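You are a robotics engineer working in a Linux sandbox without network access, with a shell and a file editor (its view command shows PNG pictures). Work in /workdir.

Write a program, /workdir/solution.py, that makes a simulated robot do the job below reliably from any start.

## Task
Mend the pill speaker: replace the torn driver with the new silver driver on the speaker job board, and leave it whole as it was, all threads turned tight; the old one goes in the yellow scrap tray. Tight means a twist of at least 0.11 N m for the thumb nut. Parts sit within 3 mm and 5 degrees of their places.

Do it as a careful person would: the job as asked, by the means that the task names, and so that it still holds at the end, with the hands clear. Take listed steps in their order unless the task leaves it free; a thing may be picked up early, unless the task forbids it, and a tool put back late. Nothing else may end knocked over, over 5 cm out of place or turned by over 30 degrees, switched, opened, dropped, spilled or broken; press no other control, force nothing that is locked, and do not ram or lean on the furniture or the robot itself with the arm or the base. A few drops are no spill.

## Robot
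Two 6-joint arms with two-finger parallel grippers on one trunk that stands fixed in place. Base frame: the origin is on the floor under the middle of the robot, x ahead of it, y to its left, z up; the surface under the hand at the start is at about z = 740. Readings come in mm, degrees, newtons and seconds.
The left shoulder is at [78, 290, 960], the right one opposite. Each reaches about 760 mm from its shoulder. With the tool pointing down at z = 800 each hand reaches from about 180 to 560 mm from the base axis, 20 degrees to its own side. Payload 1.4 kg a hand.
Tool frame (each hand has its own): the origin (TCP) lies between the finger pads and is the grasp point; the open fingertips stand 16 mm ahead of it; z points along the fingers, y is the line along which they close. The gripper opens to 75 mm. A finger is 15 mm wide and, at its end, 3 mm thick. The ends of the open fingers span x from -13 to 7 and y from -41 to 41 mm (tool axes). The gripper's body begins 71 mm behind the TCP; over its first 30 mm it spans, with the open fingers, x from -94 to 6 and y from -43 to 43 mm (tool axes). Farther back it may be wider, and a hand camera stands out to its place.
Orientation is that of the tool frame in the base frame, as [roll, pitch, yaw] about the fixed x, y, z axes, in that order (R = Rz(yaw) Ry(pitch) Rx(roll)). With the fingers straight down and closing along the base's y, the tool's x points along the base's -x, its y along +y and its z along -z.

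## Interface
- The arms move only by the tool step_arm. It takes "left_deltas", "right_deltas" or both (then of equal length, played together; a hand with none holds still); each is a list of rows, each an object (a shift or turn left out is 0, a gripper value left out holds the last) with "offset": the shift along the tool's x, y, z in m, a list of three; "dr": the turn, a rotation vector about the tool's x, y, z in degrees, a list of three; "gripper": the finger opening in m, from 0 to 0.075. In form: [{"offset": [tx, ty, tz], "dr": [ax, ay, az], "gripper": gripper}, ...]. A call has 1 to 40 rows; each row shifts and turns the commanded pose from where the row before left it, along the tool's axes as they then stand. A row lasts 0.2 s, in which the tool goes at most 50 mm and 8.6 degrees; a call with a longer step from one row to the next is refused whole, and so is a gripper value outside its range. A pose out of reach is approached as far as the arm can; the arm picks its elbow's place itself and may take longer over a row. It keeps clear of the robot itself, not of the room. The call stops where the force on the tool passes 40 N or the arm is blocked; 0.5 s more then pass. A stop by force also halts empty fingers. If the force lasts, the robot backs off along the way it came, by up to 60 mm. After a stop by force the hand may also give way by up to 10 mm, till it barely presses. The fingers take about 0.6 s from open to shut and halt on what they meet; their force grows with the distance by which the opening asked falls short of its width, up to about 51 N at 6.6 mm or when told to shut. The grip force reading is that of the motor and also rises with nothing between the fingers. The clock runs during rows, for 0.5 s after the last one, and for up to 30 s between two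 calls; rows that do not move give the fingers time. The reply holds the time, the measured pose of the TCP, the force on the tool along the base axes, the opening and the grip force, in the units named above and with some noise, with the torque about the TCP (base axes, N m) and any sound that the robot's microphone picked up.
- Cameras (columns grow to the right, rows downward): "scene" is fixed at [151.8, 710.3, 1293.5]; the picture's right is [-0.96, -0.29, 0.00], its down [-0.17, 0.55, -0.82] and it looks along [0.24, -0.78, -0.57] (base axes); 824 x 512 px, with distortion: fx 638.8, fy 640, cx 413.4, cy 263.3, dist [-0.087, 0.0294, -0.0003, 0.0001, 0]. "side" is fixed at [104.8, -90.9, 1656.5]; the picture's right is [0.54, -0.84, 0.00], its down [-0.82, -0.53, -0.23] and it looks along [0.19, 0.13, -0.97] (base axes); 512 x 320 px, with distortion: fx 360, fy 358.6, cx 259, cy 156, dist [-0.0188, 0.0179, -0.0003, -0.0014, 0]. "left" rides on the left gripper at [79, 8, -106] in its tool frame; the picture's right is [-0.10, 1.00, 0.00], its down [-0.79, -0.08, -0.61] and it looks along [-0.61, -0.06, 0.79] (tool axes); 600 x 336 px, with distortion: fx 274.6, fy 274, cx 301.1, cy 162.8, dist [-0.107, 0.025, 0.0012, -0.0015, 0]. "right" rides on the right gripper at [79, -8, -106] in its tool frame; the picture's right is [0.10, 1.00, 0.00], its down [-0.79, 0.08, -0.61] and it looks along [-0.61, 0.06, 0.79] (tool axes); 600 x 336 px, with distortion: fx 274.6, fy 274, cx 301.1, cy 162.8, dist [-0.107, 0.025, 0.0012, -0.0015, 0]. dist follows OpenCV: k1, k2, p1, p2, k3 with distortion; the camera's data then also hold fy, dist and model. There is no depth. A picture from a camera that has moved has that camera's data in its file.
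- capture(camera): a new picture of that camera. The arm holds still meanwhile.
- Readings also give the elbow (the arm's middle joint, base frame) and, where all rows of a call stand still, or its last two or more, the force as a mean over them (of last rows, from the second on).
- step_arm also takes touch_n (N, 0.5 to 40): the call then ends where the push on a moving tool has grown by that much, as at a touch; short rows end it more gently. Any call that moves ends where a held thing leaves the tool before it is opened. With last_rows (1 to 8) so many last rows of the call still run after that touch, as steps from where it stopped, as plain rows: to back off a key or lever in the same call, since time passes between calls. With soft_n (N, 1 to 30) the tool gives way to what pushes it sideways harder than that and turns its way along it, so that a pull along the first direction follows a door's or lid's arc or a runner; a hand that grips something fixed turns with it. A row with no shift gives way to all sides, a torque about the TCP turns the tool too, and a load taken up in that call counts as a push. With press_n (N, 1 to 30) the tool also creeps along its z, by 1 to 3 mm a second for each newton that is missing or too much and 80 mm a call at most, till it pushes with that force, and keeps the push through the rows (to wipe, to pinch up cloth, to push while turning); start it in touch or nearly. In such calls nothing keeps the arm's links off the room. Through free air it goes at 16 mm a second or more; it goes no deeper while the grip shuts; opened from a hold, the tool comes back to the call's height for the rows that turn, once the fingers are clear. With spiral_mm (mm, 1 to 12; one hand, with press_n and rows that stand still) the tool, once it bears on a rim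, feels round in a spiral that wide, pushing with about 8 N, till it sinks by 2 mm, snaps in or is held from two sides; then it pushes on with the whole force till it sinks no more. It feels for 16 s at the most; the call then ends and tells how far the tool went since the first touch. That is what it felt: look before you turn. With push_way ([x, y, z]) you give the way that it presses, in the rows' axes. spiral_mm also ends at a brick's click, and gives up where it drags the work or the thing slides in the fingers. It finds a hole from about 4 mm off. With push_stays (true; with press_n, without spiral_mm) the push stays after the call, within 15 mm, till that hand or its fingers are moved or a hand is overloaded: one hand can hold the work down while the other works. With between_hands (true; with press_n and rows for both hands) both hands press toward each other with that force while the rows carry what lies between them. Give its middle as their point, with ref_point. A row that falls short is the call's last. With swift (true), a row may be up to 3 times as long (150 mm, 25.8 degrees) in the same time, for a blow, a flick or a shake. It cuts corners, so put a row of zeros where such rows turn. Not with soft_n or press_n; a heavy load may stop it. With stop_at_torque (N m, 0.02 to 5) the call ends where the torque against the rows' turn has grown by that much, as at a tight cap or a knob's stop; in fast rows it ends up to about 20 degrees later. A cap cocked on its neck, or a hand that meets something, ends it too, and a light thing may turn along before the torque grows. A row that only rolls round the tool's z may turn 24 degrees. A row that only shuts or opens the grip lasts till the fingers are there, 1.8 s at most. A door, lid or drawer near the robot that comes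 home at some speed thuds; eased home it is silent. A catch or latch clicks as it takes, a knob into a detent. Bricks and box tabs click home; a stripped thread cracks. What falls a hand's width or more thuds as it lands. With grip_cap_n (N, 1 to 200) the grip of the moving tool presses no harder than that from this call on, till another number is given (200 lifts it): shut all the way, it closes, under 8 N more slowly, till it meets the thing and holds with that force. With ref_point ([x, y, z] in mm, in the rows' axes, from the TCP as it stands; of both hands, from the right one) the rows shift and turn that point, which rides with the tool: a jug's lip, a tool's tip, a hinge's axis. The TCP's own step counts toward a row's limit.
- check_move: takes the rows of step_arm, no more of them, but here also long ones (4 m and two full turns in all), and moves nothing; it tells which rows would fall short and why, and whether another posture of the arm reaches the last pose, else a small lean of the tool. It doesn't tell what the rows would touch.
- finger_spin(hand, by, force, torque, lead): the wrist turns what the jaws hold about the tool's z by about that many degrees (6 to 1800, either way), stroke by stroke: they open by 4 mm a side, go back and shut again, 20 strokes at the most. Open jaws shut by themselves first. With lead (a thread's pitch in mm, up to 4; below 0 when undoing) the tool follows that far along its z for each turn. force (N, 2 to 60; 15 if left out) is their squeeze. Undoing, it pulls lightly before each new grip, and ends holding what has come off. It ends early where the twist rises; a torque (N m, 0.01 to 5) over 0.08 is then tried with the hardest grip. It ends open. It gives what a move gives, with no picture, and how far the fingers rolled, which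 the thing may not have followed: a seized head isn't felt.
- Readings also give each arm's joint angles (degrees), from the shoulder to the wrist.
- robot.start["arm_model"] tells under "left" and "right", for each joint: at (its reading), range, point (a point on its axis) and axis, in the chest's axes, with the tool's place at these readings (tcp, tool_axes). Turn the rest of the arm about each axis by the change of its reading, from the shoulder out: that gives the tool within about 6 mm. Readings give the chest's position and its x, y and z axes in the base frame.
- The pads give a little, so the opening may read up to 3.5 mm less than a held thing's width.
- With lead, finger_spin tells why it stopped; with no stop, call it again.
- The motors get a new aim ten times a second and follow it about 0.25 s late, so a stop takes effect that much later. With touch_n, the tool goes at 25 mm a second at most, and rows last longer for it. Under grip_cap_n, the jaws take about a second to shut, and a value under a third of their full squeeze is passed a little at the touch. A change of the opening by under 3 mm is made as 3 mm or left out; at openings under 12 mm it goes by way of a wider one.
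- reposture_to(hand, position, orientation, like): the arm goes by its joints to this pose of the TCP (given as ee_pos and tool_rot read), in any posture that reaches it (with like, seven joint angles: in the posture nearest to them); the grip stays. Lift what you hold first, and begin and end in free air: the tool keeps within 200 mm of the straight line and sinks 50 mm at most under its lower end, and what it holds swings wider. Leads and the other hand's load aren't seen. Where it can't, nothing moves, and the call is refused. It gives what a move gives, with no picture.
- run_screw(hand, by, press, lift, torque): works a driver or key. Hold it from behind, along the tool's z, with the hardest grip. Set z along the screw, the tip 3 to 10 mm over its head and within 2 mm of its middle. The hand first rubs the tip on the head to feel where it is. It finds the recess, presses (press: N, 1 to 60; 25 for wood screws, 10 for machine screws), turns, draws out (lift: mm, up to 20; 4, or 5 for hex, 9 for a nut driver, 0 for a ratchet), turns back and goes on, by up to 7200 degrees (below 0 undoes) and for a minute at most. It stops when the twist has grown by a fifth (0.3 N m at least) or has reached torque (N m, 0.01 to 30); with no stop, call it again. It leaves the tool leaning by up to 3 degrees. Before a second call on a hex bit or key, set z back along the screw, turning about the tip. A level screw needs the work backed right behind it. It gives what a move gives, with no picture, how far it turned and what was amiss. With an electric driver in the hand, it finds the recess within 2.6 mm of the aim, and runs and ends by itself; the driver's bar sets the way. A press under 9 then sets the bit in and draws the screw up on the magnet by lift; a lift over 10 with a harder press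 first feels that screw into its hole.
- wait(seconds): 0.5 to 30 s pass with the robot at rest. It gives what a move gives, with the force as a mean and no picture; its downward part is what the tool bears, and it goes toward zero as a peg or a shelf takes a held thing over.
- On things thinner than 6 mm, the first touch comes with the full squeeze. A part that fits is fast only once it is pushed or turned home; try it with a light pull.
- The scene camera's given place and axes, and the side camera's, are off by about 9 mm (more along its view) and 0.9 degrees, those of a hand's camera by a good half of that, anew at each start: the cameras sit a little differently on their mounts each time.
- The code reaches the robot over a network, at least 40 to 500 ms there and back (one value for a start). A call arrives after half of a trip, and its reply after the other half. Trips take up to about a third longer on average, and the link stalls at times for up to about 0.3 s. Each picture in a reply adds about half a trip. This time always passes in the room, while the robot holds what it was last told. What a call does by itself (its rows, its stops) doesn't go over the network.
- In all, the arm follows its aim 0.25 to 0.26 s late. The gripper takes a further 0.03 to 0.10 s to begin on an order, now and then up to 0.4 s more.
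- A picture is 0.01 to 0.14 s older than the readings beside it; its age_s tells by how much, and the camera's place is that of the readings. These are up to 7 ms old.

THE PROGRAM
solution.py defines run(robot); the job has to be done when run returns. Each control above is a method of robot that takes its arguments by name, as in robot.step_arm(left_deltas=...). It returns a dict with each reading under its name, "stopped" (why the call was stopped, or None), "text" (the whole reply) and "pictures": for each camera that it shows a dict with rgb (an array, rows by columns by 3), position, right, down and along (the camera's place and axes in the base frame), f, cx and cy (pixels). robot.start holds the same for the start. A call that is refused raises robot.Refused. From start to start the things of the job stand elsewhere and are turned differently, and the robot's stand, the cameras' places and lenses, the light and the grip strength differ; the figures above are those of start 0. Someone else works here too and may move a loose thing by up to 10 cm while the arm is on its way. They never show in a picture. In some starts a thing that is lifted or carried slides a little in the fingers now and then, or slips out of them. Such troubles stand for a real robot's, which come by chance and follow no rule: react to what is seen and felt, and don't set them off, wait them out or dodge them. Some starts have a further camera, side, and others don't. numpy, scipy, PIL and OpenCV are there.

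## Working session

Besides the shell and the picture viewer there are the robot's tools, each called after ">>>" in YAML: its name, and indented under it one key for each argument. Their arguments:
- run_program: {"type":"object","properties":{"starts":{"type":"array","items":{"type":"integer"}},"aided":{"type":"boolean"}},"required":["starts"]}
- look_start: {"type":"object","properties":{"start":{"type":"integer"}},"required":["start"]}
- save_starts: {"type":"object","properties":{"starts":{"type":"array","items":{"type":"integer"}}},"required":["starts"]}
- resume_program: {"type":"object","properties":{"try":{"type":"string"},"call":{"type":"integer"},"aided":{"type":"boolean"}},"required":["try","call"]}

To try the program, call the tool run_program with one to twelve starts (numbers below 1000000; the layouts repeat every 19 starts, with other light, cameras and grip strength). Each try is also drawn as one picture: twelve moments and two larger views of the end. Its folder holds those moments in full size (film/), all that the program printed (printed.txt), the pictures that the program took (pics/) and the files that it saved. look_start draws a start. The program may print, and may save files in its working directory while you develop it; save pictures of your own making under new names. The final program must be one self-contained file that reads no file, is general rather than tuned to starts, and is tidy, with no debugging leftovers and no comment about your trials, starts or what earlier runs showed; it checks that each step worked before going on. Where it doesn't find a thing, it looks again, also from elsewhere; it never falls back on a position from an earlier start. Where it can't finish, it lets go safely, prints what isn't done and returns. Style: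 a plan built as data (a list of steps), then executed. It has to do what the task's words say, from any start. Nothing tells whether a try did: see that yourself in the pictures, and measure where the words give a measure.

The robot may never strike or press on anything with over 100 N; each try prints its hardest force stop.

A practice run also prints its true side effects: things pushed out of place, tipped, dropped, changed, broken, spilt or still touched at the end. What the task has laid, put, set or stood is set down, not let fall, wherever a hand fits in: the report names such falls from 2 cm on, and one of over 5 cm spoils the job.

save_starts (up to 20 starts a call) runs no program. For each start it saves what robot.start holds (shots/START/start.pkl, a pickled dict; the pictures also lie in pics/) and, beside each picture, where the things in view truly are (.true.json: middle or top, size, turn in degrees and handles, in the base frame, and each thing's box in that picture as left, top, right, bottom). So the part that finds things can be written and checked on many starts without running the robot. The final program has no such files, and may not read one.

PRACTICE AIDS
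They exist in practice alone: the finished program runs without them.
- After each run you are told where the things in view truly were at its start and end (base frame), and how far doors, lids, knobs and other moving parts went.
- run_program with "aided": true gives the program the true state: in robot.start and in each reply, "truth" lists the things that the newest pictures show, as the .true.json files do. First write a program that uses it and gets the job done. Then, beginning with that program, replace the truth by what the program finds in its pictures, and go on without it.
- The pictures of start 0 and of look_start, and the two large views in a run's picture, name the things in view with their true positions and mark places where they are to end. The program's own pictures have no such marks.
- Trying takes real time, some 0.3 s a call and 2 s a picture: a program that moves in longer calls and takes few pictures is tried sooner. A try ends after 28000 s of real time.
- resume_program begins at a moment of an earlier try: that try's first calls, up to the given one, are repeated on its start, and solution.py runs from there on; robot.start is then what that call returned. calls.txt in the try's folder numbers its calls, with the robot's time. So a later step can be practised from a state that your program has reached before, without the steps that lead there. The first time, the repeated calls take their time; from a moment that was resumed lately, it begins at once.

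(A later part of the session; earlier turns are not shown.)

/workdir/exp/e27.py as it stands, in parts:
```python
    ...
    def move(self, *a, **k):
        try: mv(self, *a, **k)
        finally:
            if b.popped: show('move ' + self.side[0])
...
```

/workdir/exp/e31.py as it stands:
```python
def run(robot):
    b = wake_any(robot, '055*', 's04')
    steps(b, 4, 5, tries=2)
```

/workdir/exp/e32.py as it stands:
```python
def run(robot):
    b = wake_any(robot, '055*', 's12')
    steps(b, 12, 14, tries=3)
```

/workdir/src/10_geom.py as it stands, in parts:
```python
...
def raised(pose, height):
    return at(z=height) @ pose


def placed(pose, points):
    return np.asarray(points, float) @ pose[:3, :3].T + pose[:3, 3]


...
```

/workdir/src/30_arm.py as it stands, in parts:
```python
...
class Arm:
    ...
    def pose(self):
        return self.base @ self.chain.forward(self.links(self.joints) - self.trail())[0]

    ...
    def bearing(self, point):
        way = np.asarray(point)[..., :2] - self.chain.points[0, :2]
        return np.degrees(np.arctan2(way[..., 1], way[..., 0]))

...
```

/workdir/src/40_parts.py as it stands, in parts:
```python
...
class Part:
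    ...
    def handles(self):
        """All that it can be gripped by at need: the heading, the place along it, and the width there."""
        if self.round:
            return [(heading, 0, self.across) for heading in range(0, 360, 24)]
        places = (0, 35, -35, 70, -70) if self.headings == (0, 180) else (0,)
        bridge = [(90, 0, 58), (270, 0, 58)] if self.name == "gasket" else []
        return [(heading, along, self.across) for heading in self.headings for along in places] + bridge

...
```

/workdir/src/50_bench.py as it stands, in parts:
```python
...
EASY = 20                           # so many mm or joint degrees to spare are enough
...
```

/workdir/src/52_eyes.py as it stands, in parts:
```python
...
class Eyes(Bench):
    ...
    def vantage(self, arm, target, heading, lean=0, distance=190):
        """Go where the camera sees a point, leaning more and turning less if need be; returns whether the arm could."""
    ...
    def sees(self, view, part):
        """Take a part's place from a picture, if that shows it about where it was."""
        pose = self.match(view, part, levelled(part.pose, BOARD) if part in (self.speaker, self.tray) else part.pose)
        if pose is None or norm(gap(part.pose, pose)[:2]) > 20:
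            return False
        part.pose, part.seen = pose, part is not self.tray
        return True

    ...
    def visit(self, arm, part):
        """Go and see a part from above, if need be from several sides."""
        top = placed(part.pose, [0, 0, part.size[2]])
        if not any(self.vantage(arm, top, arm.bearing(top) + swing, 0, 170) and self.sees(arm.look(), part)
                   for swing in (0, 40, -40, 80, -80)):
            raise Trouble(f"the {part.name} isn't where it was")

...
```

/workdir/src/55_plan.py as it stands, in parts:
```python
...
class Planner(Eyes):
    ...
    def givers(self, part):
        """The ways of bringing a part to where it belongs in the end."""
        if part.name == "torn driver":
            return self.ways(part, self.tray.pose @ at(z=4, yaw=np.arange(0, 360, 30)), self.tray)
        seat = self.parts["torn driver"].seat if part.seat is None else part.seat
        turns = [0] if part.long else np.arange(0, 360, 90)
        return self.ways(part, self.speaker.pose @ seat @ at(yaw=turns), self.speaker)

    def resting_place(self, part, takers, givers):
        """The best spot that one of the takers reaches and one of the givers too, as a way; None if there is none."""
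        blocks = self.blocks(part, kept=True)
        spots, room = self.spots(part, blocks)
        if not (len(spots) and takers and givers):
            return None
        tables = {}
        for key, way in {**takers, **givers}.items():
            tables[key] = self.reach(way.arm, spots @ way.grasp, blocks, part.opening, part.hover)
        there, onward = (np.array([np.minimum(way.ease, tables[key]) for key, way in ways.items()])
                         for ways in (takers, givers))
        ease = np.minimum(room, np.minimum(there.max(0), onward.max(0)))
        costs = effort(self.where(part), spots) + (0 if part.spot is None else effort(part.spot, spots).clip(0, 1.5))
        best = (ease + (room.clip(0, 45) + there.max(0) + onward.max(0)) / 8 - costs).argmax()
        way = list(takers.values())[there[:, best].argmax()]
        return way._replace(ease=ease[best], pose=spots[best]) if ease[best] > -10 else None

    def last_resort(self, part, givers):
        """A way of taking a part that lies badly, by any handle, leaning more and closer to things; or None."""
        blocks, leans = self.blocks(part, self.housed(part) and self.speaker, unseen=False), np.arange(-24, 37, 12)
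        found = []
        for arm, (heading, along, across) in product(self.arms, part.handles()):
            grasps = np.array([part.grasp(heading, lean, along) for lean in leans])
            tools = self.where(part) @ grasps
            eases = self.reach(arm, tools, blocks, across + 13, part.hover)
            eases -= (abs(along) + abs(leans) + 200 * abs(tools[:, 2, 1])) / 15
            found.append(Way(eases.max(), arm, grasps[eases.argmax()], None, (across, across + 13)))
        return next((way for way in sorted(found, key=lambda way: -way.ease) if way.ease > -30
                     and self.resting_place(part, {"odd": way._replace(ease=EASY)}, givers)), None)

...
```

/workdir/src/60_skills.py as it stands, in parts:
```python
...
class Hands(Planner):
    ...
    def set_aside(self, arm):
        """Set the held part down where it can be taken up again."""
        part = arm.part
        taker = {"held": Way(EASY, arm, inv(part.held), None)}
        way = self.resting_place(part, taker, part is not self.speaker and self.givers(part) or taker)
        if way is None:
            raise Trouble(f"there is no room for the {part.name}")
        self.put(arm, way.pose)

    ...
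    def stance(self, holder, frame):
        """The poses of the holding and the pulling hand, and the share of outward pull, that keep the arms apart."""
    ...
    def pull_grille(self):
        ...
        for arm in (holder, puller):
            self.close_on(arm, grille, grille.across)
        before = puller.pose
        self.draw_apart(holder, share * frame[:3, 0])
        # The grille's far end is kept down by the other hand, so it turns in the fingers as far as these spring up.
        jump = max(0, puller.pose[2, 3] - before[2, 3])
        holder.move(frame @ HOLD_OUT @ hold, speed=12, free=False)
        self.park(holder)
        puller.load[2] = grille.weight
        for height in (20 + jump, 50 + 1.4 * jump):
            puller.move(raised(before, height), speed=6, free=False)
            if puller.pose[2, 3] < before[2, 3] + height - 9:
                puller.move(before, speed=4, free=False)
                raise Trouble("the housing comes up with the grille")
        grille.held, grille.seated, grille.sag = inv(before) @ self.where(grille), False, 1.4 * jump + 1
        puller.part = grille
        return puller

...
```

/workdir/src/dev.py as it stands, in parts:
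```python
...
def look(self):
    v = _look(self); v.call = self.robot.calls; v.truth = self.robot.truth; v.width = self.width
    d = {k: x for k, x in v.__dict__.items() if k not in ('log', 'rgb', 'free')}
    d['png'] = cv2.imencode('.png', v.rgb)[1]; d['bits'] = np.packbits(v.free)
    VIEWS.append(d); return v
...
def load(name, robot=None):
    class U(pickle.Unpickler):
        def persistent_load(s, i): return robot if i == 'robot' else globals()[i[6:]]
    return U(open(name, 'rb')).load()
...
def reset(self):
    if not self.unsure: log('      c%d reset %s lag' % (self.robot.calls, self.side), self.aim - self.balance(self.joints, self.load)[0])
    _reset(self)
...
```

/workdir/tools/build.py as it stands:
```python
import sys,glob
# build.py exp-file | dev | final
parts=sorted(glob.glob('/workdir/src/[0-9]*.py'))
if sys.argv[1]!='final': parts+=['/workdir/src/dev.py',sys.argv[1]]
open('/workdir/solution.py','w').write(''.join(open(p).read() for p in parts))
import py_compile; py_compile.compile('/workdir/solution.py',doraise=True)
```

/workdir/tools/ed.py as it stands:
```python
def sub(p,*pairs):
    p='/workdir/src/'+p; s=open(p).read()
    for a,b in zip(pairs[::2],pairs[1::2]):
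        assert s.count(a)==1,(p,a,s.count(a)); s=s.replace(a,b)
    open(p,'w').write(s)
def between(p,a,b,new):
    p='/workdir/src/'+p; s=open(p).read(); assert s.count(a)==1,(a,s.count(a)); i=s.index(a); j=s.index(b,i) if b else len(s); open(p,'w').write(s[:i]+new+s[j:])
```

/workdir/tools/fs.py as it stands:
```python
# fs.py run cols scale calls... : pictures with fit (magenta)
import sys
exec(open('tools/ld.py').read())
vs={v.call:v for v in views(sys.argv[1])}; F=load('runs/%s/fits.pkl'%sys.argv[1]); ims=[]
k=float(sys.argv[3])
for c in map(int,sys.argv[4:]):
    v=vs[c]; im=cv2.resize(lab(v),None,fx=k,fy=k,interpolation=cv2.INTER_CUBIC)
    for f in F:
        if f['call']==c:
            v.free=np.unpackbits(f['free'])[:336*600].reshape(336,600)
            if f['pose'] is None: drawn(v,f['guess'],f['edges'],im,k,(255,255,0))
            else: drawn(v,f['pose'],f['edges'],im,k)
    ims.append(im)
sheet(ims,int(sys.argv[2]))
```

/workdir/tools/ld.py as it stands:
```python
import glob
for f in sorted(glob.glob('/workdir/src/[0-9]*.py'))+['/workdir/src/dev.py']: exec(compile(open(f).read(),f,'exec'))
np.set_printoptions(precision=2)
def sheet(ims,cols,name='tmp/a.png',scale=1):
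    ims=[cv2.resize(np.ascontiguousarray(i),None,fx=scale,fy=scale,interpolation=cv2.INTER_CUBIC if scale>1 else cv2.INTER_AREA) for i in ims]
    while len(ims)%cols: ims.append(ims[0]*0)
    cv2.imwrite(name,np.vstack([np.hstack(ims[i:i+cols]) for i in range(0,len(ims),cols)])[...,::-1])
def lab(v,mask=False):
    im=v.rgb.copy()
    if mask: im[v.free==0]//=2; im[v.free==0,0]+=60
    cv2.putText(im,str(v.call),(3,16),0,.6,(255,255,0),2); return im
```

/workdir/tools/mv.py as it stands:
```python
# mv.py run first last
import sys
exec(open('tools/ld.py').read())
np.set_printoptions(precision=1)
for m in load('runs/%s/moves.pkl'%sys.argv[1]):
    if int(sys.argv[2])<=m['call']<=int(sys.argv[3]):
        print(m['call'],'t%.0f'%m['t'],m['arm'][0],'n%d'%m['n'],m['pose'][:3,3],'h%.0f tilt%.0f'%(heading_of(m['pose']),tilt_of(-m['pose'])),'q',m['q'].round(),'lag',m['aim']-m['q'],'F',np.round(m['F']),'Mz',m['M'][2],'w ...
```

```bash
cd /workdir && for r in 060 061 062; do grep -hE "push|stance|heard|TROUB|other arm|held" runs/$r*/log.txt | cut -c1-170 | head -20; echo; done
```

```text
      stance -41.0 0.28
      c158 push l F[  0.6   2.1 -16. ] at [-0.6  2.5 -1.7  0.5  0.2  0.1] w57.8 r F[-0.6 -2.1  8. ] at [ 1.4 -0.4  1.6  0.1 -0.3 -0.1] w57.1
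      c159 push l F[  0.9   2.9 -19. ] at [-0.8  3.  -2.2  0.6  0.2  0. ] w57.8 r F[-0.9 -2.9 11. ] at [ 2.6 -0.9  2.3  0.2 -0.4 -0.3] w57.1
      c160 push l F[  1.1   3.8 -22. ] at [-1.3  3.4 -2.9  0.8  0.4 -0. ] w57.8 r F[-1.1 -3.8 14. ] at [ 3.1 -0.8  2.4  0.3 -0.5 -0.3] w57.1
      c161 push l F[  1.4   4.6 -25. ] at [-3.4  4.5 -4.3  1.   0.6  0.1] w57.8 r F[-1.4 -4.6 17. ] at [ 3.   0.   3.2  0.4 -0.6 -0.3] w57.1
      c162 push l F[  1.6   5.4 -28. ] at [-3.8  5.1 -5.1  1.   0.8  0. ] w57.8 r F[-1.6 -5.4 20. ] at [ 3.6  0.2  3.9  0.3 -0.7 -0.2] w57.1
      c163 push l F[  1.9   6.2 -31. ] at [-5.8  6.3 -8.4  1.4  1.3  0.1] w57.8 r F[-1.9 -6.2 23. ] at [ 4.3  0.3  4.8  0.4 -0.8 -0.2] w57.1
   ! 164 step_arm stopped in row 6 (right hand): the arm was blocked; the commanded pose is now the measured one ['heard: pop', 'stopped in row 6 (right hand): the arm wa
      c164 push l F[  2.1   7.  -33. ] at [ 1.   2.7 -0.5  0.2 -0.1  0.3] w57.8 r F[-2.1 -7.  26. ] at [ 5.7  9.  28.3  3.8 -2.   0.9] w57.1
      c165 push l F[-0. -0. -3.] at [ 1.   2.8  0.  -0.1 -0.   0.3] w57.8 r F[0. 0. 3.] at [ 0.1 -0.3 -1.  -0.1 -0.  -0.1] w57.1
   TROUBLE the housing comes up with the grille  @ _run_code:88/<module>:75/take_out:1918/pull_grille:1742
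      stance -44.0 0.16
      c229 push l F[  0.3   1.2 -16. ] at [-0.1  3.3 -1.3  0.5  0.1  0.3] w57.8 r F[-0.3 -1.2  8. ] at [ 1.6  0.7  2.3  0.5 -0.2  0.1] w57.5
      c230 push l F[  0.4   1.7 -19. ] at [-1.2  3.2 -1.9  0.6  0.3  0.2] w57.8 r F[-0.4 -1.7 11. ] at [ 5.   5.4  9.8  2.1 -1.5  0.6] w57.5
      c231 push l F[-0. -0. -3.] at [ 0.3  0.8  0.6  0.  -0.1  0.2] w57.8 r F[0. 0. 3.] at [ 0.8  3.2 -3.2  1.1 -0.5  0.6] w57.5
   TROUBLE there is no room for the grille  @ _run_module_as_main:203/_run_code:88/<module>:75/take_out:1927/set_aside:1580

      stance -44.0 0.28
      c145 push l F[  0.    2.2 -16. ] at [-0.3  1.7 -1.   0.5  0.  -0. ] w57.9 r F[-0.  -2.2  8. ] at [ 1.4  0.4  2.   0.3 -0.2 -0.1] w57.2
      c146 push l F[  0.    3.1 -19. ] at [-0.2  2.7 -1.4  0.6 -0.1  0.1] w57.9 r F[-0.  -3.1 11. ] at [ 2.9  0.4  3.   0.4 -0.2 -0.2] w57.2
      c147 push l F[  0.    3.9 -22. ] at [-0.1  3.2 -1.5  0.7 -0.1  0.2] w57.9 r F[-0.  -3.9 14. ] at [ 4.1  0.4  3.8  0.5 -0.3 -0.3] w57.2
      c148 push l F[  0.    4.8 -25. ] at [-0.4  3.4 -1.8  0.8  0.   0.2] w57.9 r F[-0.  -4.8 17. ] at [ 3.8  1.   4.6  0.6 -0.4 -0.2] w57.2
      c149 push l F[  0.    5.6 -28. ] at [-0.3  3.8 -2.2  0.9  0.   0.2] w57.9 r F[-0.  -5.6 20. ] at [ 4.5  1.2  5.5  0.8 -0.5 -0.3] w57.2
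      c150 push l F[  0.    6.4 -31. ] at [-1.8  3.9 -3.1  0.9  0.2  0.2] w57.9 r F[-0.  -6.4 23. ] at [ 4.9  1.7  6.2  0.9 -0.6 -0.3] w57.2
      c151 push l F[  0.    7.3 -33. ] at [-2.2  4.4 -3.6  1.   0.2  0.2] w57.9 r F[-0.  -7.3 26. ] at [ 5.3  1.8  7.3  1.  -0.6 -0.4] w57.2
   ! 152 step_arm None ['heard: pop']
      c152 push l F[  0.    8.1 -33. ] at [-2.2  5.  -3.3  1.2  0.3  0.2] w57.9 r F[-0.  -8.1 29. ] at [ 5.8 15.1 46.3  6.1 -1.   0.8] w57.9
      c153 push l F[-0. -0. -3.] at [ 0.6  2.5  1.4  0.2 -0.1  0.4] w57.9 r F[0. 0. 3.] at [-4.  -1.9 -5.3 -0.8  0.7  0.2] w57.2
      c160 r grille (held) NONE
   TROUBLE the grille isn't where it was  @ take_out:1927/set_aside:1581/put:1572/visit:1229

      stance -38.0 0.04
      c150 push r F[  0.   -0.3 -16. ] at [-1.6 -3.4 -3.5 -0.6  0.5 -0.1] w57.9 l F[-0.   0.3  8. ] at [ 0.6  1.1  1.1 -0.1 -0.   0.1] w57.3
   ! 151 step_arm None ['heard: pop']
      c151 push r F[  0.   -0.4 -19. ] at [-3.1 -2.7 -4.4 -0.5  0.7  0.1] w57.9 l F[-0.   0.4 11. ] at [ 0.7  1.2  1.5 -0.2 -0.1  0.2] w57.3
   ! 152 step_arm None ['heard: snap']
      c152 push r F[-0. -0. -3.] at [-0.6 -0.3  0.   0.3  0.1  0.1] w57.9 l F[0. 0. 3.] at [ -0.8   1.5 -13.7   0.1   0.4   0.1] w57.3
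      c153 push r F[  0.   -0.6 -22. ] at [-6.  -3.4 -6.7 -0.7  1.1  0.2] w57.9 l F[-0.   0.6 14. ] at [ 0.8  1.4  2.3 -0.2  0.   0.2] w57.3
      c154 push r F[  0.   -0.7 -25. ] at [-6.2 -3.9 -7.5 -0.9  1.2  0.1] w57.9 l F[-0.   0.7 17. ] at [ 1.4  1.   2.7 -0.2 -0.1  0.2] w57.3
      c155 push r F[  0.   -0.8 -28. ] at [-6.6 -4.2 -8.5 -0.9  1.4  0.2] w57.9 l F[-0.   0.8 20. ] at [ 1.3  1.   2.9 -0.3 -0.1  0.2] w57.3
      c156 push r F[  0.   -0.9 -31. ] at [ -8.5  -5.6 -14.1  -1.3   1.8   0.3] w57.9 l F[-0.   0.9 23. ] at [ 1.1  0.6  3.4 -0.4 -0.1  0. ] w57.3
   ! 157 step_arm None ['heard: pop']
      c157 push r F[  0.  -1. -33.] at [ -9.3  -5.7 -15.3  -1.3   1.8   0.3] w57.9 l F[-0.  1. 26.] at [ 3.5 -5.5 31.1 -3.  -0.6  0.3] w57.1
      c158 push r F[-0. -0. -3.] at [ 0.3 -1.2  0.3  0.4  0.2 -0.2] w57.9 l F[0. 0. 3.] at [-1.6  1.5 -1.3  0.3  0.5  0.1] w57.1
      c165 l grille (held) NONE
```

```bash
cd /workdir && python tools/mv.py 060_start13 164 174 | cut -c1-200; awk '/TROUBLE the housing/,0' runs/060_start13/log.txt | grep -E "search|->|reallot" | cut -c1-120 | head; echo; python tools/mv.py 061_start16 152 168 | cut -c1-200; grep -E "grille" runs/061_start16/log.txt | tail -14 | cut -c1-200
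```

```text
166 t357 l n1 [413.1 114.7 765.8] h-106 tilt30 q [ 22.  39. 103.  33.  59. -84.] lag [ 0.2  0.8  0.   0.3  0.6 -0. ] F [0. 1. 0.] Mz 0.01 w 74.8 pull_grille/draw_apart/grip 
167 t360 l n8 [418.2 152.3 824.7] h-106 tilt31 q [ 16.  31. 102.  45.  58. -91.] lag [ 0.9  0.2 -5.8  4.7  0.   0.2] F [-0. -1. -3.] Mz 0.03 w 74.8 pull_grille 
169 t366 l n23 [272.1 319.7 960.3] h-0 tilt0 q [ -5.  -4. 112.  71.  89.  -6.] lag [-0.3 -0.9 -0.9  0.6  0.5  0.6] F [ 1. -1. -3.] Mz -0.05 w 74.8 park/cross 
170 t368 r n5 [389.9  32.5 840.7] h73 tilt51 q [ 39.  26. 118. -11.  64. -24.] lag [-0.1 -3.1 -1.2  1.5  0.3 -0.4] F [-0.  1. -4.] Mz 0.03 w 57.1 pull_grille 
171 t371 r n10 [384.2  28.2 871.2] h73 tilt49 q [ 38.  21. 115.  -0.  64. -24.] lag [-0.4 -3.6 -1.6  0.  -1.4  0.9] F [ 0.  2. -6.] Mz 0.06 w 57.1 pull_grille 
172 t376 r n19 [391.2  44.2 817.6] h75 tilt54 q [ 39.  31. 119. -20.  61. -24.] lag [-0.3  1.5  1.6 -0.2  1.4  0.4] F [-3. -1.  9.] Mz 0.15 w 57.1 pull_grille 
  search c176 t381 speaker
    -> True cpu 0.4 [399.4  77.3 762.5] 75
  search c181 t393 new driver
    -> True cpu 0.5 [416.8 286.2 749.5] 20
  reallot c204 t429
    -> 7.984692283495271 cpu 2.8

154 t282 l n1 [287.8 292.7 767.9] h-89 tilt30 q [ -10.   12.  147.   23.   61. -100.] lag [ 0.3  0.9  0.4 -1.9  0.4  0.1] F [ 0. -0.  5.] Mz 0.11 w 74.6 pull_grille/draw_apart/grip 
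155 t285 l n8 [293.2 325.8 832.5] h-90 tilt30 q [ -19.    3.  136.   47.   61. -110.] lag [-0.2 -0.7 -0.5  0.3  0.8 -0.8] F [ 2. -1. -2.] Mz 0.06 w 74.8 pull_grille 
156 t290 l n21 [270.4 319.4 959.4] h-0 tilt0 q [ -5.  -7. 115.  68.  90.  -4.] lag [-0.4  0.5 -0.5  0.3  0.4  0.6] F [-3. -0. -3.] Mz -0.05 w 74.8 park/cross 
157 t292 r n5 [293.1 209.9 872.3] h90 tilt55 q [ 60.  36.  95.  -5.  66. -17.] lag [ 0.3 -1.7 -1.2  1.7  0.7 -0.5] F [-0.  1. -5.] Mz 0.01 w 57.2 pull_grille 
158 t294 r n8 [291.3 205.6 915.8] h90 tilt54 q [ 60.  32.  91.   5.  66. -17.] lag [ 0.3 -1.4 -1.7  1.1  0.4  0.5] F [ 0.  0. -4.] Mz 0.07 w 57.2 pull_grille 
159 t297 r n13 [465.9 202.7 858.1] h90 tilt54 q [ 45.  64.  45.  25.  55. -29.] lag [-0.1  0.9 -0.2  0.3 -1.  -0.6] F [-3. -4.  0.] Mz -0.1 w 57.2 travel/cross 
161 t298 r n1 [464.1 201.1 856.5] h90 tilt53 q [ 45.  64.  45.  26.  55. -29.] lag [-0.1  0.9 -0.3 -0.2 -0.9 -0.6] F [-8. -6. -1.] Mz -0.05 w 57.6 set_aside/put/grip 
162 t302 r n13 [467.5 207.3 805.4] h90 tilt55 q [ 45.  68.  51.  13.  55. -29.] lag [ 0.4  2.7 -0.4  0.7  0.6  0.4] F [-0. -2.  4.] Mz 0.04 w 57.6 set_aside/put 
163 t305 r n12 [465.4 202.  778. ] h89 tilt53 q [ 45.  71.  51.  13.  56. -29.] lag [ 0.4  2.1 -0.3  2.4  0.7 -0.7] F [-7. -9.  3.] Mz -0.08 w 57.6 set_aside/put 
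164 t307 r n5 [465.7 202.7 779.1] h89 tilt53 q [ 45.  71.  50.  14.  56. -29.] lag [ 0.1 -0.5  0.4 -0.7 -0.  -0. ] F [-3. -4. -0.] Mz 0.03 w 68.6 set_aside/put/let_go 
165 t309 r n6 [467.9 204.2 821. ] h89 tilt54 q [ 45.  67.  49.  18.  56. -29.] lag [ 0.1 -1.9 -1.1  1.3 -0.1 -0.1] F [-0.  1. -4.] Mz -0.05 w 68.6 put/let_go 
166 t310 r n2 [467.8 204.3 830.7] h89 tilt54 q [ 45.  66.  47.  20.  55. -29.] lag [ 0.1 -2.  -0.7  0.9 -0.7 -0.6] F [ 2.  1. -4.] Mz -0.08 w 74.6 put/let_go 
# pull the grille off
  pull_grille c118 t230
      c160 r grille (held) NONE
      c167 r grille NONE
   TROUBLE the grille isn't where it was  @ take_out:1927/set_aside:1581/put:1572/visit:1229
  search c174 t321 grille
      c176 l grille  [466.6 249.  749.3] 89.1 d [-2.4  2.8  0.3  0.2 -0.1 -0.4] ag 0.00
```

```bash
cd /workdir
cat > tmp/e.py <<'EOF'
exec(open('tools/ed.py').read())
sub('55_plan.py',
'''    def resting_place(self, part, takers, givers):
        """The best spot that one of the takers reaches and one of the givers too, as a way; None if there is none."""
        blocks = self.blocks(part, kept=True)
''', '''    def resting_place(self, part, takers, givers, kept=True):
        """The best spot that one of the takers reaches and one of the givers too, as a way; None if there is none.

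        With kept, it stays off the spots that are kept for other parts."""
        blocks = self.blocks(part, kept=kept)
''',
'''{"odd": way._replace(ease=EASY)}, givers)), None)''', '''{"odd": way._replace(ease=EASY)}, givers, False)), None)''')
sub('60_skills.py',
'''        way = self.resting_place(part, taker, part is not self.speaker and self.givers(part) or taker)
''', '''        givers = part is not self.speaker and self.givers(part) or taker
        way = (self.resting_place(part, taker, givers) or self.resting_place(part, taker, givers, False)
               or self.resting_place(part, taker, taker, False))
''',
'''        puller.load[2] = grille.weight
        for height in (20 + jump, 50 + 1.4 * jump):
            puller.move(raised(before, height), speed=6, free=False)
            if puller.pose[2, 3] < before[2, 3] + height - 9:
''', '''        if puller.unsure:
            puller.reset()
        puller.load[2] = grille.weight
        for height in (20 + jump, 50 + 1.4 * jump):
            puller.move(raised(before, height), speed=6, free=False)
            if puller.pose[2, 3] < before[2, 3] + height - 11:
''')
sub('52_eyes.py',
'''        """Go and see a part from above, if need be from several sides."""
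        top = placed(part.pose, [0, 0, part.size[2]])
        if not any(self.vantage(arm, top, arm.bearing(top) + swing, 0, 170) and self.sees(arm.look(), part)
                   for swing in (0, 40, -40, 80, -80)):
''', '''        """Go and see a part from above, if need be from several sides and with the other arm."""
        top = placed(part.pose, [0, 0, part.size[2]])
        if not any(self.vantage(scout, top, scout.bearing(top) + swing, 0, 170) and self.sees(scout.look(), part)
                   for scout in (arm, arm.other) if scout.learned for swing in (0, 40, -40, 80, -80)):
''')
EOF
python tmp/e.py; python tools/mv.py 057_start18 155 160 | cut -c1-200;  python tools/mv.py 055_start17 160 166 | cut -c1-200; python tools/build.py exp/e31.py
```

```text
155 t344 r n4 [427.1 126.3 765.5] h90 tilt29 q [ 47.  64.  55.  36.  69. -40.] lag [-0.1 -0.  -0.5 -0.9 -0.   0. ] F [-3. -3.  0.] Mz -0.01 w 74.7 pull_grille/draw_apart 
156 t347 r n8 [430.3  94.2 832.8] h90 tilt30 q [ 44.  52.  62.  41.  68. -42.] lag [-0.3 -2.   1.   0.3 -0.7 -0.8] F [ 8.  8. -1.] Mz -0.1 w 74.9 pull_grille 
157 t352 r n21 [ 270.2 -322.2  961.3] h0 tilt0 q [ -5.  -5. 113.  71.  90.  -5.] lag [-0.  -0.8 -0.7  0.2  0.3 -0.3] F [ 1.  0. -3.] Mz -0.07 w 74.9 park/cross 
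158 t354 l n5 [426.6 211.3 810.1] h-90 tilt48 q [ -0.  35. 104.  44.  43. -89.] lag [ 0.1 -3.  -1.   0.2 -2.8  0.2] F [ 1.  0. -8.] Mz 0.0 w 57.3 pull_grille 
159 t356 l n4 [424.7 212.7 802.9] h-89 tilt48 q [ -1.  36. 105.  42.  42. -89.] lag [ 0.7  1.3  0.6 -3.2 -2.4  0.7] F [-2.  5.  4.] Mz -0.15 w 57.3 pull_grille 
160 t358 r n1 [404.5  96.4 763.9] h105 tilt29 q [ 46.  60.  64.  40.  65. -59.] lag [0.  3.6 2.1 2.7 2.2 0.2] F [-2. -2. 10.] Mz -0.04 w 74.6 pull_grille/draw_apart/grip 
161 t360 r n4 [406.1  96.6 766. ] h105 tilt29 q [ 46.  59.  64.  39.  64. -59.] lag [ 0.1 -0.5 -0.4 -0.8 -0.2  0. ] F [-3. -2. -1.] Mz -0.01 w 74.9 pull_grille/draw_apart 
162 t363 r n8 [420.9  70.  834.6] h106 tilt30 q [ 42.  51.  65.  47.  63. -63.] lag [-0.4 -1.7 -0.4  0.8 -0.8 -0.4] F [ 3.  2. -1.] Mz -0.1 w 74.9 pull_grille 
163 t368 r n23 [ 269.2 -319.2  958.1] h0 tilt1 q [ -4.  -5. 113.  70.  90.  -8.] lag [-0.5 -1.  -0.9  0.5  0.6 -0.5] F [ 0.  0. -3.] Mz -0.05 w 74.9 park/cross 
164 t370 l n5 [375.5 180.8 808.8] h-74 tilt47 q [  6.  20. 131.  11.  47. -61.] lag [-0.3 -2.2 -2.2 -1.3 -2.5 -0.2] F [-0.  0. -9.] Mz 0.01 w 57.1 pull_grille 
165 t373 l n6 [373.1 180.6 798. ] h-74 tilt49 q [  6.  22. 133.   7.  45. -61.] lag [ 0.4  1.8 -0.3 -4.5 -0.   0.6] F [-4.  3.  6.] Mz -0.09 w 57.1 pull_grille 
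```

>>> resume_program:
  try: "055_start13"
  call: 134
  aided: true

```text
start 13: the program ran to its end; ended at 385 s after 44 calls; force stops 0; side effects: none; picture: runs/063_start13/film.png
truly, at the start (base frame, mm): pill speaker housing middle [408.0, 75.0, 776.0], turned -95.0 degrees; silver driver middle [417.0, 285.0, 762.0], turned 111.0 degrees; pill speaker grille middle [408.0, 75.0, 790.0], turned -95.0 degrees; yellow scrap tray top [287.0, -31.0, 753.0], turned -94.0 degrees; scrap tray middle [287.0, -31.0, 759.0], turned 86.0 degrees; speaker job board middle [309.0, 88.0, 744.0], turned -91.0 degrees; parts rest middle [214.0, 90.0, 756.0], turned -91.0 degrees; solder reel middle [181.0, -290.0, 754.0], turned -85.0 degrees; speaker leaflet middle [628.0, 60.0, 873.0], turned -90.0 degrees; solder reel middle [181.0, -376.0, 754.0], turned -94.0 degrees; wooden caddy middle [421.0, -380.0, 762.0], turned -90.0 degrees; flux tin middle [181.0, -460.0, 755.0], turned -90.0 degrees
truly, at the end (base frame, mm): pill speaker housing middle [402.0, 73.0, 776.0], turned -106.0 degrees; silver driver middle [417.0, 285.0, 762.0], turned 111.0 degrees; driver gasket middle [402.0, 73.0, 787.0], turned -106.0 degrees; clamp plate middle [402.0, 73.0, 796.0], turned -106.0 degrees; thumb nut middle [428.0, 163.0, 799.0], turned -106.0 degrees; pill speaker grille middle [270.0, 234.0, 768.0], turned -75.0 degrees; yellow scrap tray top [287.0, -31.0, 753.0], turned -94.0 degrees; speaker job board middle [309.0, 88.0, 744.0], turned -91.0 degrees; parts rest middle [214.0, 90.0, 756.0], turned -91.0 degrees; scrap tray middle [287.0, -31.0, 759.0], turned 86.0 degrees; speaker leaflet middle [628.0, 60.0, 873.0], turned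 -90.0 degrees; blue cloth middle [597.0, 434.0, 762.0], its own corners [[616.0, 372.0, 741.0], [536.0, 342.0, 758.0], [568.0, 497.0, 741.0], [738.0, 389.0, 760.0]], 19% lying open
woke 055_start13 134 0.7
DONE call 178 t 384.6
```

```bash
cd /workdir && grep -hE "push|stance|heard|TROUB|other arm|held|reset" runs/063*/log.txt | cut -c1-170 | tail -8; python tools/build.py exp/e32.py
```

```text
      c159 push l F[  0.9   2.9 -19. ] at [-0.8  3.2 -2.3  0.6  0.2  0.2] w57.8 r F[-0.9 -2.9 11. ] at [ 2.6 -0.7  2.1  0.2 -0.4 -0.2] w57.1
      c160 push l F[  1.1   3.8 -22. ] at [-1.3  3.6 -2.9  0.8  0.3  0.2] w57.8 r F[-1.1 -3.8 14. ] at [ 2.8 -0.   2.7  0.3 -0.5 -0.2] w57.1
      c161 push l F[  1.4   4.6 -25. ] at [-2.9  4.5 -4.4  1.   0.6  0.2] w57.8 r F[-1.4 -4.6 17. ] at [ 3.   0.2  3.3  0.4 -0.6 -0.2] w57.1
      c162 push l F[  1.6   5.4 -28. ] at [-3.5  5.2 -5.1  1.1  0.7  0.2] w57.8 r F[-1.6 -5.4 20. ] at [ 3.6  0.1  3.9  0.4 -0.7 -0.3] w57.1
   ! 163 step_arm None ['heard: pop']
      c163 push l F[  1.9   6.2 -31. ] at [-4.9  6.4 -7.5  1.3  1.   0.2] w57.8 r F[-1.9 -6.2 23. ] at [ 4.3  1.1  6.5  0.6 -0.9 -0.2] w57.1
      c164 push l F[-0. -0. -3.] at [ 0.4 -0.1  0.4 -0.  -0.1  0. ] w57.8 r F[0. 0. 3.] at [ 0.8  0.2 -7.4  0.2 -0.2 -0.1] w57.1
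      c171 r grille (held) NONE
```

>>> resume_program:
  try: "055_start14"
  call: 328
  aided: true

```text
start 14: the program ran to its end; ended at 899 s after 111 calls; force stops 0; side effects: pill board is still touched; pill gasket is still touched; picture: runs/064_start14/film.png
truly, at the start (base frame, mm): pill speaker housing middle [473.0, 199.0, 776.0], turned -93.0 degrees; silver driver middle [344.0, 269.0, 762.0], turned 108.0 degrees; pill speaker grille middle [473.0, 199.0, 790.0], turned -93.0 degrees; yellow scrap tray top [364.0, -78.0, 753.0], turned -40.0 degrees; parts rest middle [250.0, 56.0, 756.0], turned -90.0 degrees; scrap tray middle [364.0, -78.0, 759.0], turned 140.0 degrees; speaker job board middle [345.0, 57.0, 744.0], turned -90.0 degrees; solder reel middle [231.0, -340.0, 754.0], turned -85.0 degrees; speaker leaflet middle [649.0, -20.0, 873.0], turned -85.0 degrees
truly, at the end (base frame, mm): pill speaker housing middle [430.0, 251.0, 776.0], turned -87.0 degrees; silver driver middle [428.0, 298.0, 775.0], turned -86.0 degrees; silver driver middle [433.0, 203.0, 775.0], turned -87.0 degrees; driver gasket middle [211.0, 222.0, 752.0], turned -90.0 degrees; clamp plate middle [279.0, -124.0, 755.0], turned -45.0 degrees; thumb nut middle [326.0, 341.0, 754.0], turned 47.0 degrees; thumb nut middle [472.0, 68.0, 754.0], turned -4.0 degrees; pill speaker grille middle [385.0, 55.0, 768.0], turned -59.0 degrees; torn driver middle [361.0, -80.0, 766.0], turned 50.0 degrees; yellow scrap tray top [364.0, -78.0, 753.0], turned -40.0 degrees; parts rest middle [250.0, 56.0, 756.0], turned -90.0 degrees; speaker job board middle [345.0, 57.0, 744.0], turned -90.0 degrees; solder reel middle [231.0, -340.0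, 754.0], turned -85.0 degrees; solder reel middle [231.0, -426.0, 754.0], turned -94.0 degrees; flux tin middle [231.0, -510.0, 755.0], turned -90.0 degrees; wooden caddy middle [471.0, -430.0, 762.0], turned -90.0 degrees
woke 055_start14 328 1.0
    trouble: the gasket isn't between the fingers
    trouble: the fingers missed the gasket
    trouble: the fingers missed the gasket
FAILED at 12 put the gasket back call 439
```

```bash
cd /workdir && cat runs/064*/log.txt | cut -c1-190 | head -80
```

```text
==== s12 call 328 t 699 cpu 1
# put the gasket back
  reallot c328 t699
    -> 20 cpu 0.0
  fit c328 t699 gasket
  pick c328 t699 gasket left ease 11
      c330 l gasket  [255.7 230.4 749.3] 91.7 d [-5.6 -1.6  0.2  0.1  0.1  0.1] ag 0.73
      c333 l gasket NONE [255.6 239.7 749.4] 90.9 d [-0.1  9.2  0.1 -0.   0.  -0.9] ag 0.06
   TROUBLE the gasket isn't between the fingers  @ put_in:1953/fit:1665/fetch:1594/pick:1517
  regroup c333 t706
      c333 reset left lag [0.7 0.5 0.5 0.1 0.8 0.8]
      c335 reset right lag [ 0.4 -0.   0.2  0.2 -0.   0.6]
  search c337 t712 speaker
    -> True cpu 0.6 [429.8 249.2 747.9] 94
  search c339 t716 grille
      c341 l grille  [388.4  53.1 748.3] 121.9 d [ 3.4 -0.1 -0.7 -0.1  0.3  0.4] ag 0.00
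    -> True cpu 0.2 [388.4  53.1 748.3] 122
  search c341 t719 first nut
    -> True cpu 0.1 [324.1 337.3 749. ] 1
  search c343 t723 second nut
    -> True cpu 0.1 [475.6  67.4 748.9] -89
  search c345 t726 plate
    -> True cpu 3.8 [ 277.6 -128.5  747.3] 136
  search c350 t737 gasket
    -> True cpu 3.2 [212.  218.9 748.9] 91
  search c355 t752 torn driver
    -> True cpu 1.0 [359.8 -84.3 749.7] -129
  survey c360 t762
  reallot c382 t795
    -> 20 cpu 0.0
  fit c382 t795 gasket
  pick c382 t795 gasket left ease 11
      c385 l gasket  [210.6 218.4 749. ] 91.1 d [-1.4 -0.5  0.2  0.1 -0.   0.3] ag 0.88
      c387 l gasket  [210.7 218.6 749.2] 91.1 d [ 0.2  0.2  0.2 -0.2 -0.  -0.1] ag 0.84
   TROUBLE the fingers missed the gasket  @ put_in:1953/fit:1665/fetch:1599/pick:1523/close_on:1537
  regroup c389 t809
      c389 reset left lag [ 0.4  2.1  1.  -2.6  1.3  0.2]
      c391 reset right lag [-0.2  1.3 -0.5 -0.   0.2 -0.5]
  search c393 t815 speaker
    -> True cpu 0.5 [429.6 249.3 748. ] 94
  search c395 t818 grille
      c397 l grille  [388.8  53.  748.6] 122.0 d [ 0.5 -0.1 -0.4 -0.2  0.3  0.1] ag 0.00
    -> True cpu 0.1 [388.8  53.  748.6] 122
  search c397 t821 first nut
    -> True cpu 0.1 [324.  337.5 749. ] 1
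  search c399 t824 second nut
    -> True cpu 0.1 [475.9  67.7 749. ] -89
  search c401 t828 plate
    -> True cpu 1.8 [ 277.3 -127.9  748. ] 136
  search c404 t835 gasket
    -> True cpu 1.4 [210.9 216.5 749.5] 91
  search c407 t845 torn driver
    -> True cpu 0.5 [359.7 -83.  749.7] -129
  survey c410 t853
  reallot c432 t885
    -> 20 cpu 0.0
  fit c432 t885 gasket
  pick c432 t885 gasket left ease 9
      c435 l gasket  [210.2 216.6 749.3] 91.7 d [-0.7  0.1 -0.2  0.  -0.   0.3] ag 0.88
      c437 l gasket  [210.3 216.5 749.2] 91.6 d [ 0.1 -0.1 -0.  -0.2 -0.  -0.1] ag 0.84
   TROUBLE the fingers missed the gasket  @ put_in:1953/fit:1665/fetch:1599/pick:1523/close_on:1537
==== end call 439 t 899 cpu 18
```

```bash
cd /workdir && python tools/mv.py 064_start14 383 392 | cut -c1-200; python tools/mv.py 064_start14 436 440 | cut -c1-200; python tools/fs.py 064_start14 2 0.9 385 387 435 437
```

```text
383 t800 r n13 [ 268.1 -321.1  963.8] h-0 tilt1 q [ -4.  -5. 113.  71.  90.  -5.] lag [-0.2  1.2 -0.9 -0.1  0.2 -0.7] F [-4.  1. -3.] Mz -0.05 w 74.6 travel/park/cross 
384 t803 l n15 [215.5 219.8 808.1] h1 tilt25 q [ 17.  24. 129.  48.  83.  16.] lag [ 0.4  1.1  0.8 -1.6 -0.8  0.4] F [-0.  0.  2.] Mz -0.03 w 71.0 travel/cross 
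386 t806 l n7 [215.9 219.5 783.8] h1 tilt24 q [ 17.  28. 130.  42.  83.  16.] lag [ 0.5  0.9  0.7 -0.9  0.5  0.6] F [1. 1. 2.] Mz -0.01 w 71.0 fetch/pick/approach 
388 t808 l n5 [214.4 219.6 767.3] h1 tilt24 q [ 17.  32. 130.  38.  83.  16.] lag [ 0.4  2.4  0.7 -2.8  0.4  0.4] F [ 1.  2. 11.] Mz 0.12 w 71.0 fetch/pick/onward 
389 t809 l n1 [213.8 216.9 767.1] h2 tilt25 q [ 17.  32. 130.  38.  82.  17.] lag [ 0.4  2.1  0.8 -2.8  1.3  0.1] F [3. 2. 9.] Mz 0.01 w 54.1 pick/close_on/grip 
391 t811 l n1 [213.8 216.8 768. ] h2 tilt25 q [ 17.  32. 130.  38.  82.  17.] lag [ 0.2  0.2  0.  -0.2  0.2  0.1] F [-0. -0.  1.] Mz -0.01 w 68.0 free_hands/grip 
436 t896 l n7 [216.4 217.  784.7] h2 tilt24 q [ 17.  28. 130.  41.  82.  17.] lag [ 0.5  1.   0.4 -0.6  0.7  0.5] F [1. 2. 2.] Mz -0.02 w 71.0 fetch/pick/approach 
438 t898 l n6 [214.4 217.4 767.3] h2 tilt24 q [ 17.  32. 131.  38.  82.  17.] lag [ 0.4  2.5  0.3 -2.3  0.7  0.4] F [ 1.  3. 11.] Mz 0.08 w 71.0 fetch/pick/onward 
439 t899 l n1 [214.3 215.7 766.8] h2 tilt25 q [ 17.  32. 130.  38.  82.  17.] lag [ 0.4  2.   0.6 -2.6  1.2  0.3] F [2. 0. 9.] Mz -0.04 w 54.1 pick/close_on/grip 
```

View /workdir/tmp/a.png

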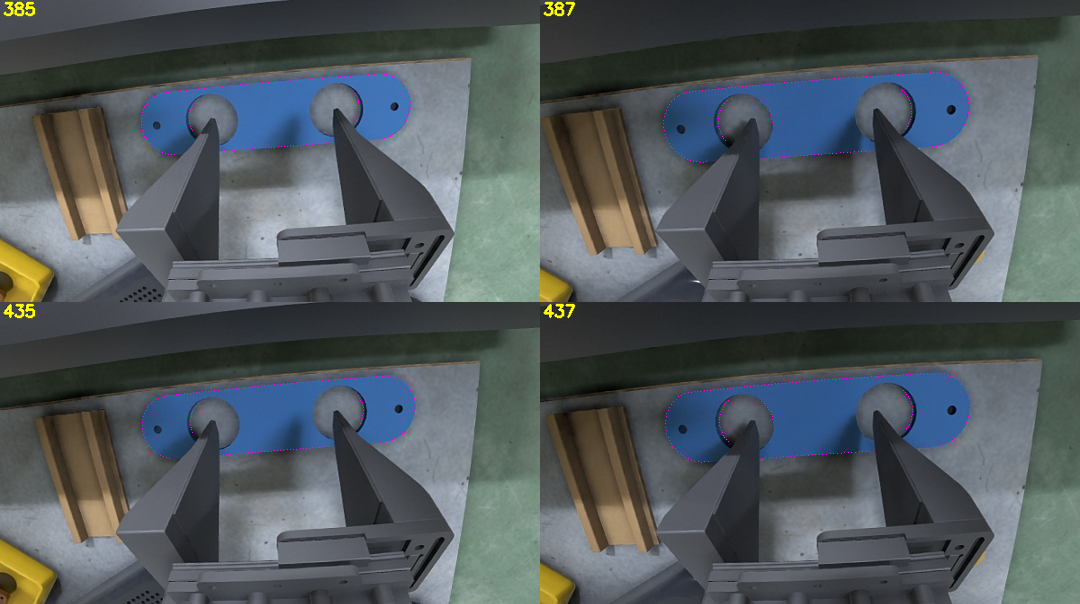

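```bash
cd /workdir && sed -i 's/\[(90, 0, 58), (270, 0, 58)\]/[(90, 0, 55), (270, 0, 55)]/' src/40_parts.py && python tools/build.py exp/e32.py
```

```text
(no output)
```

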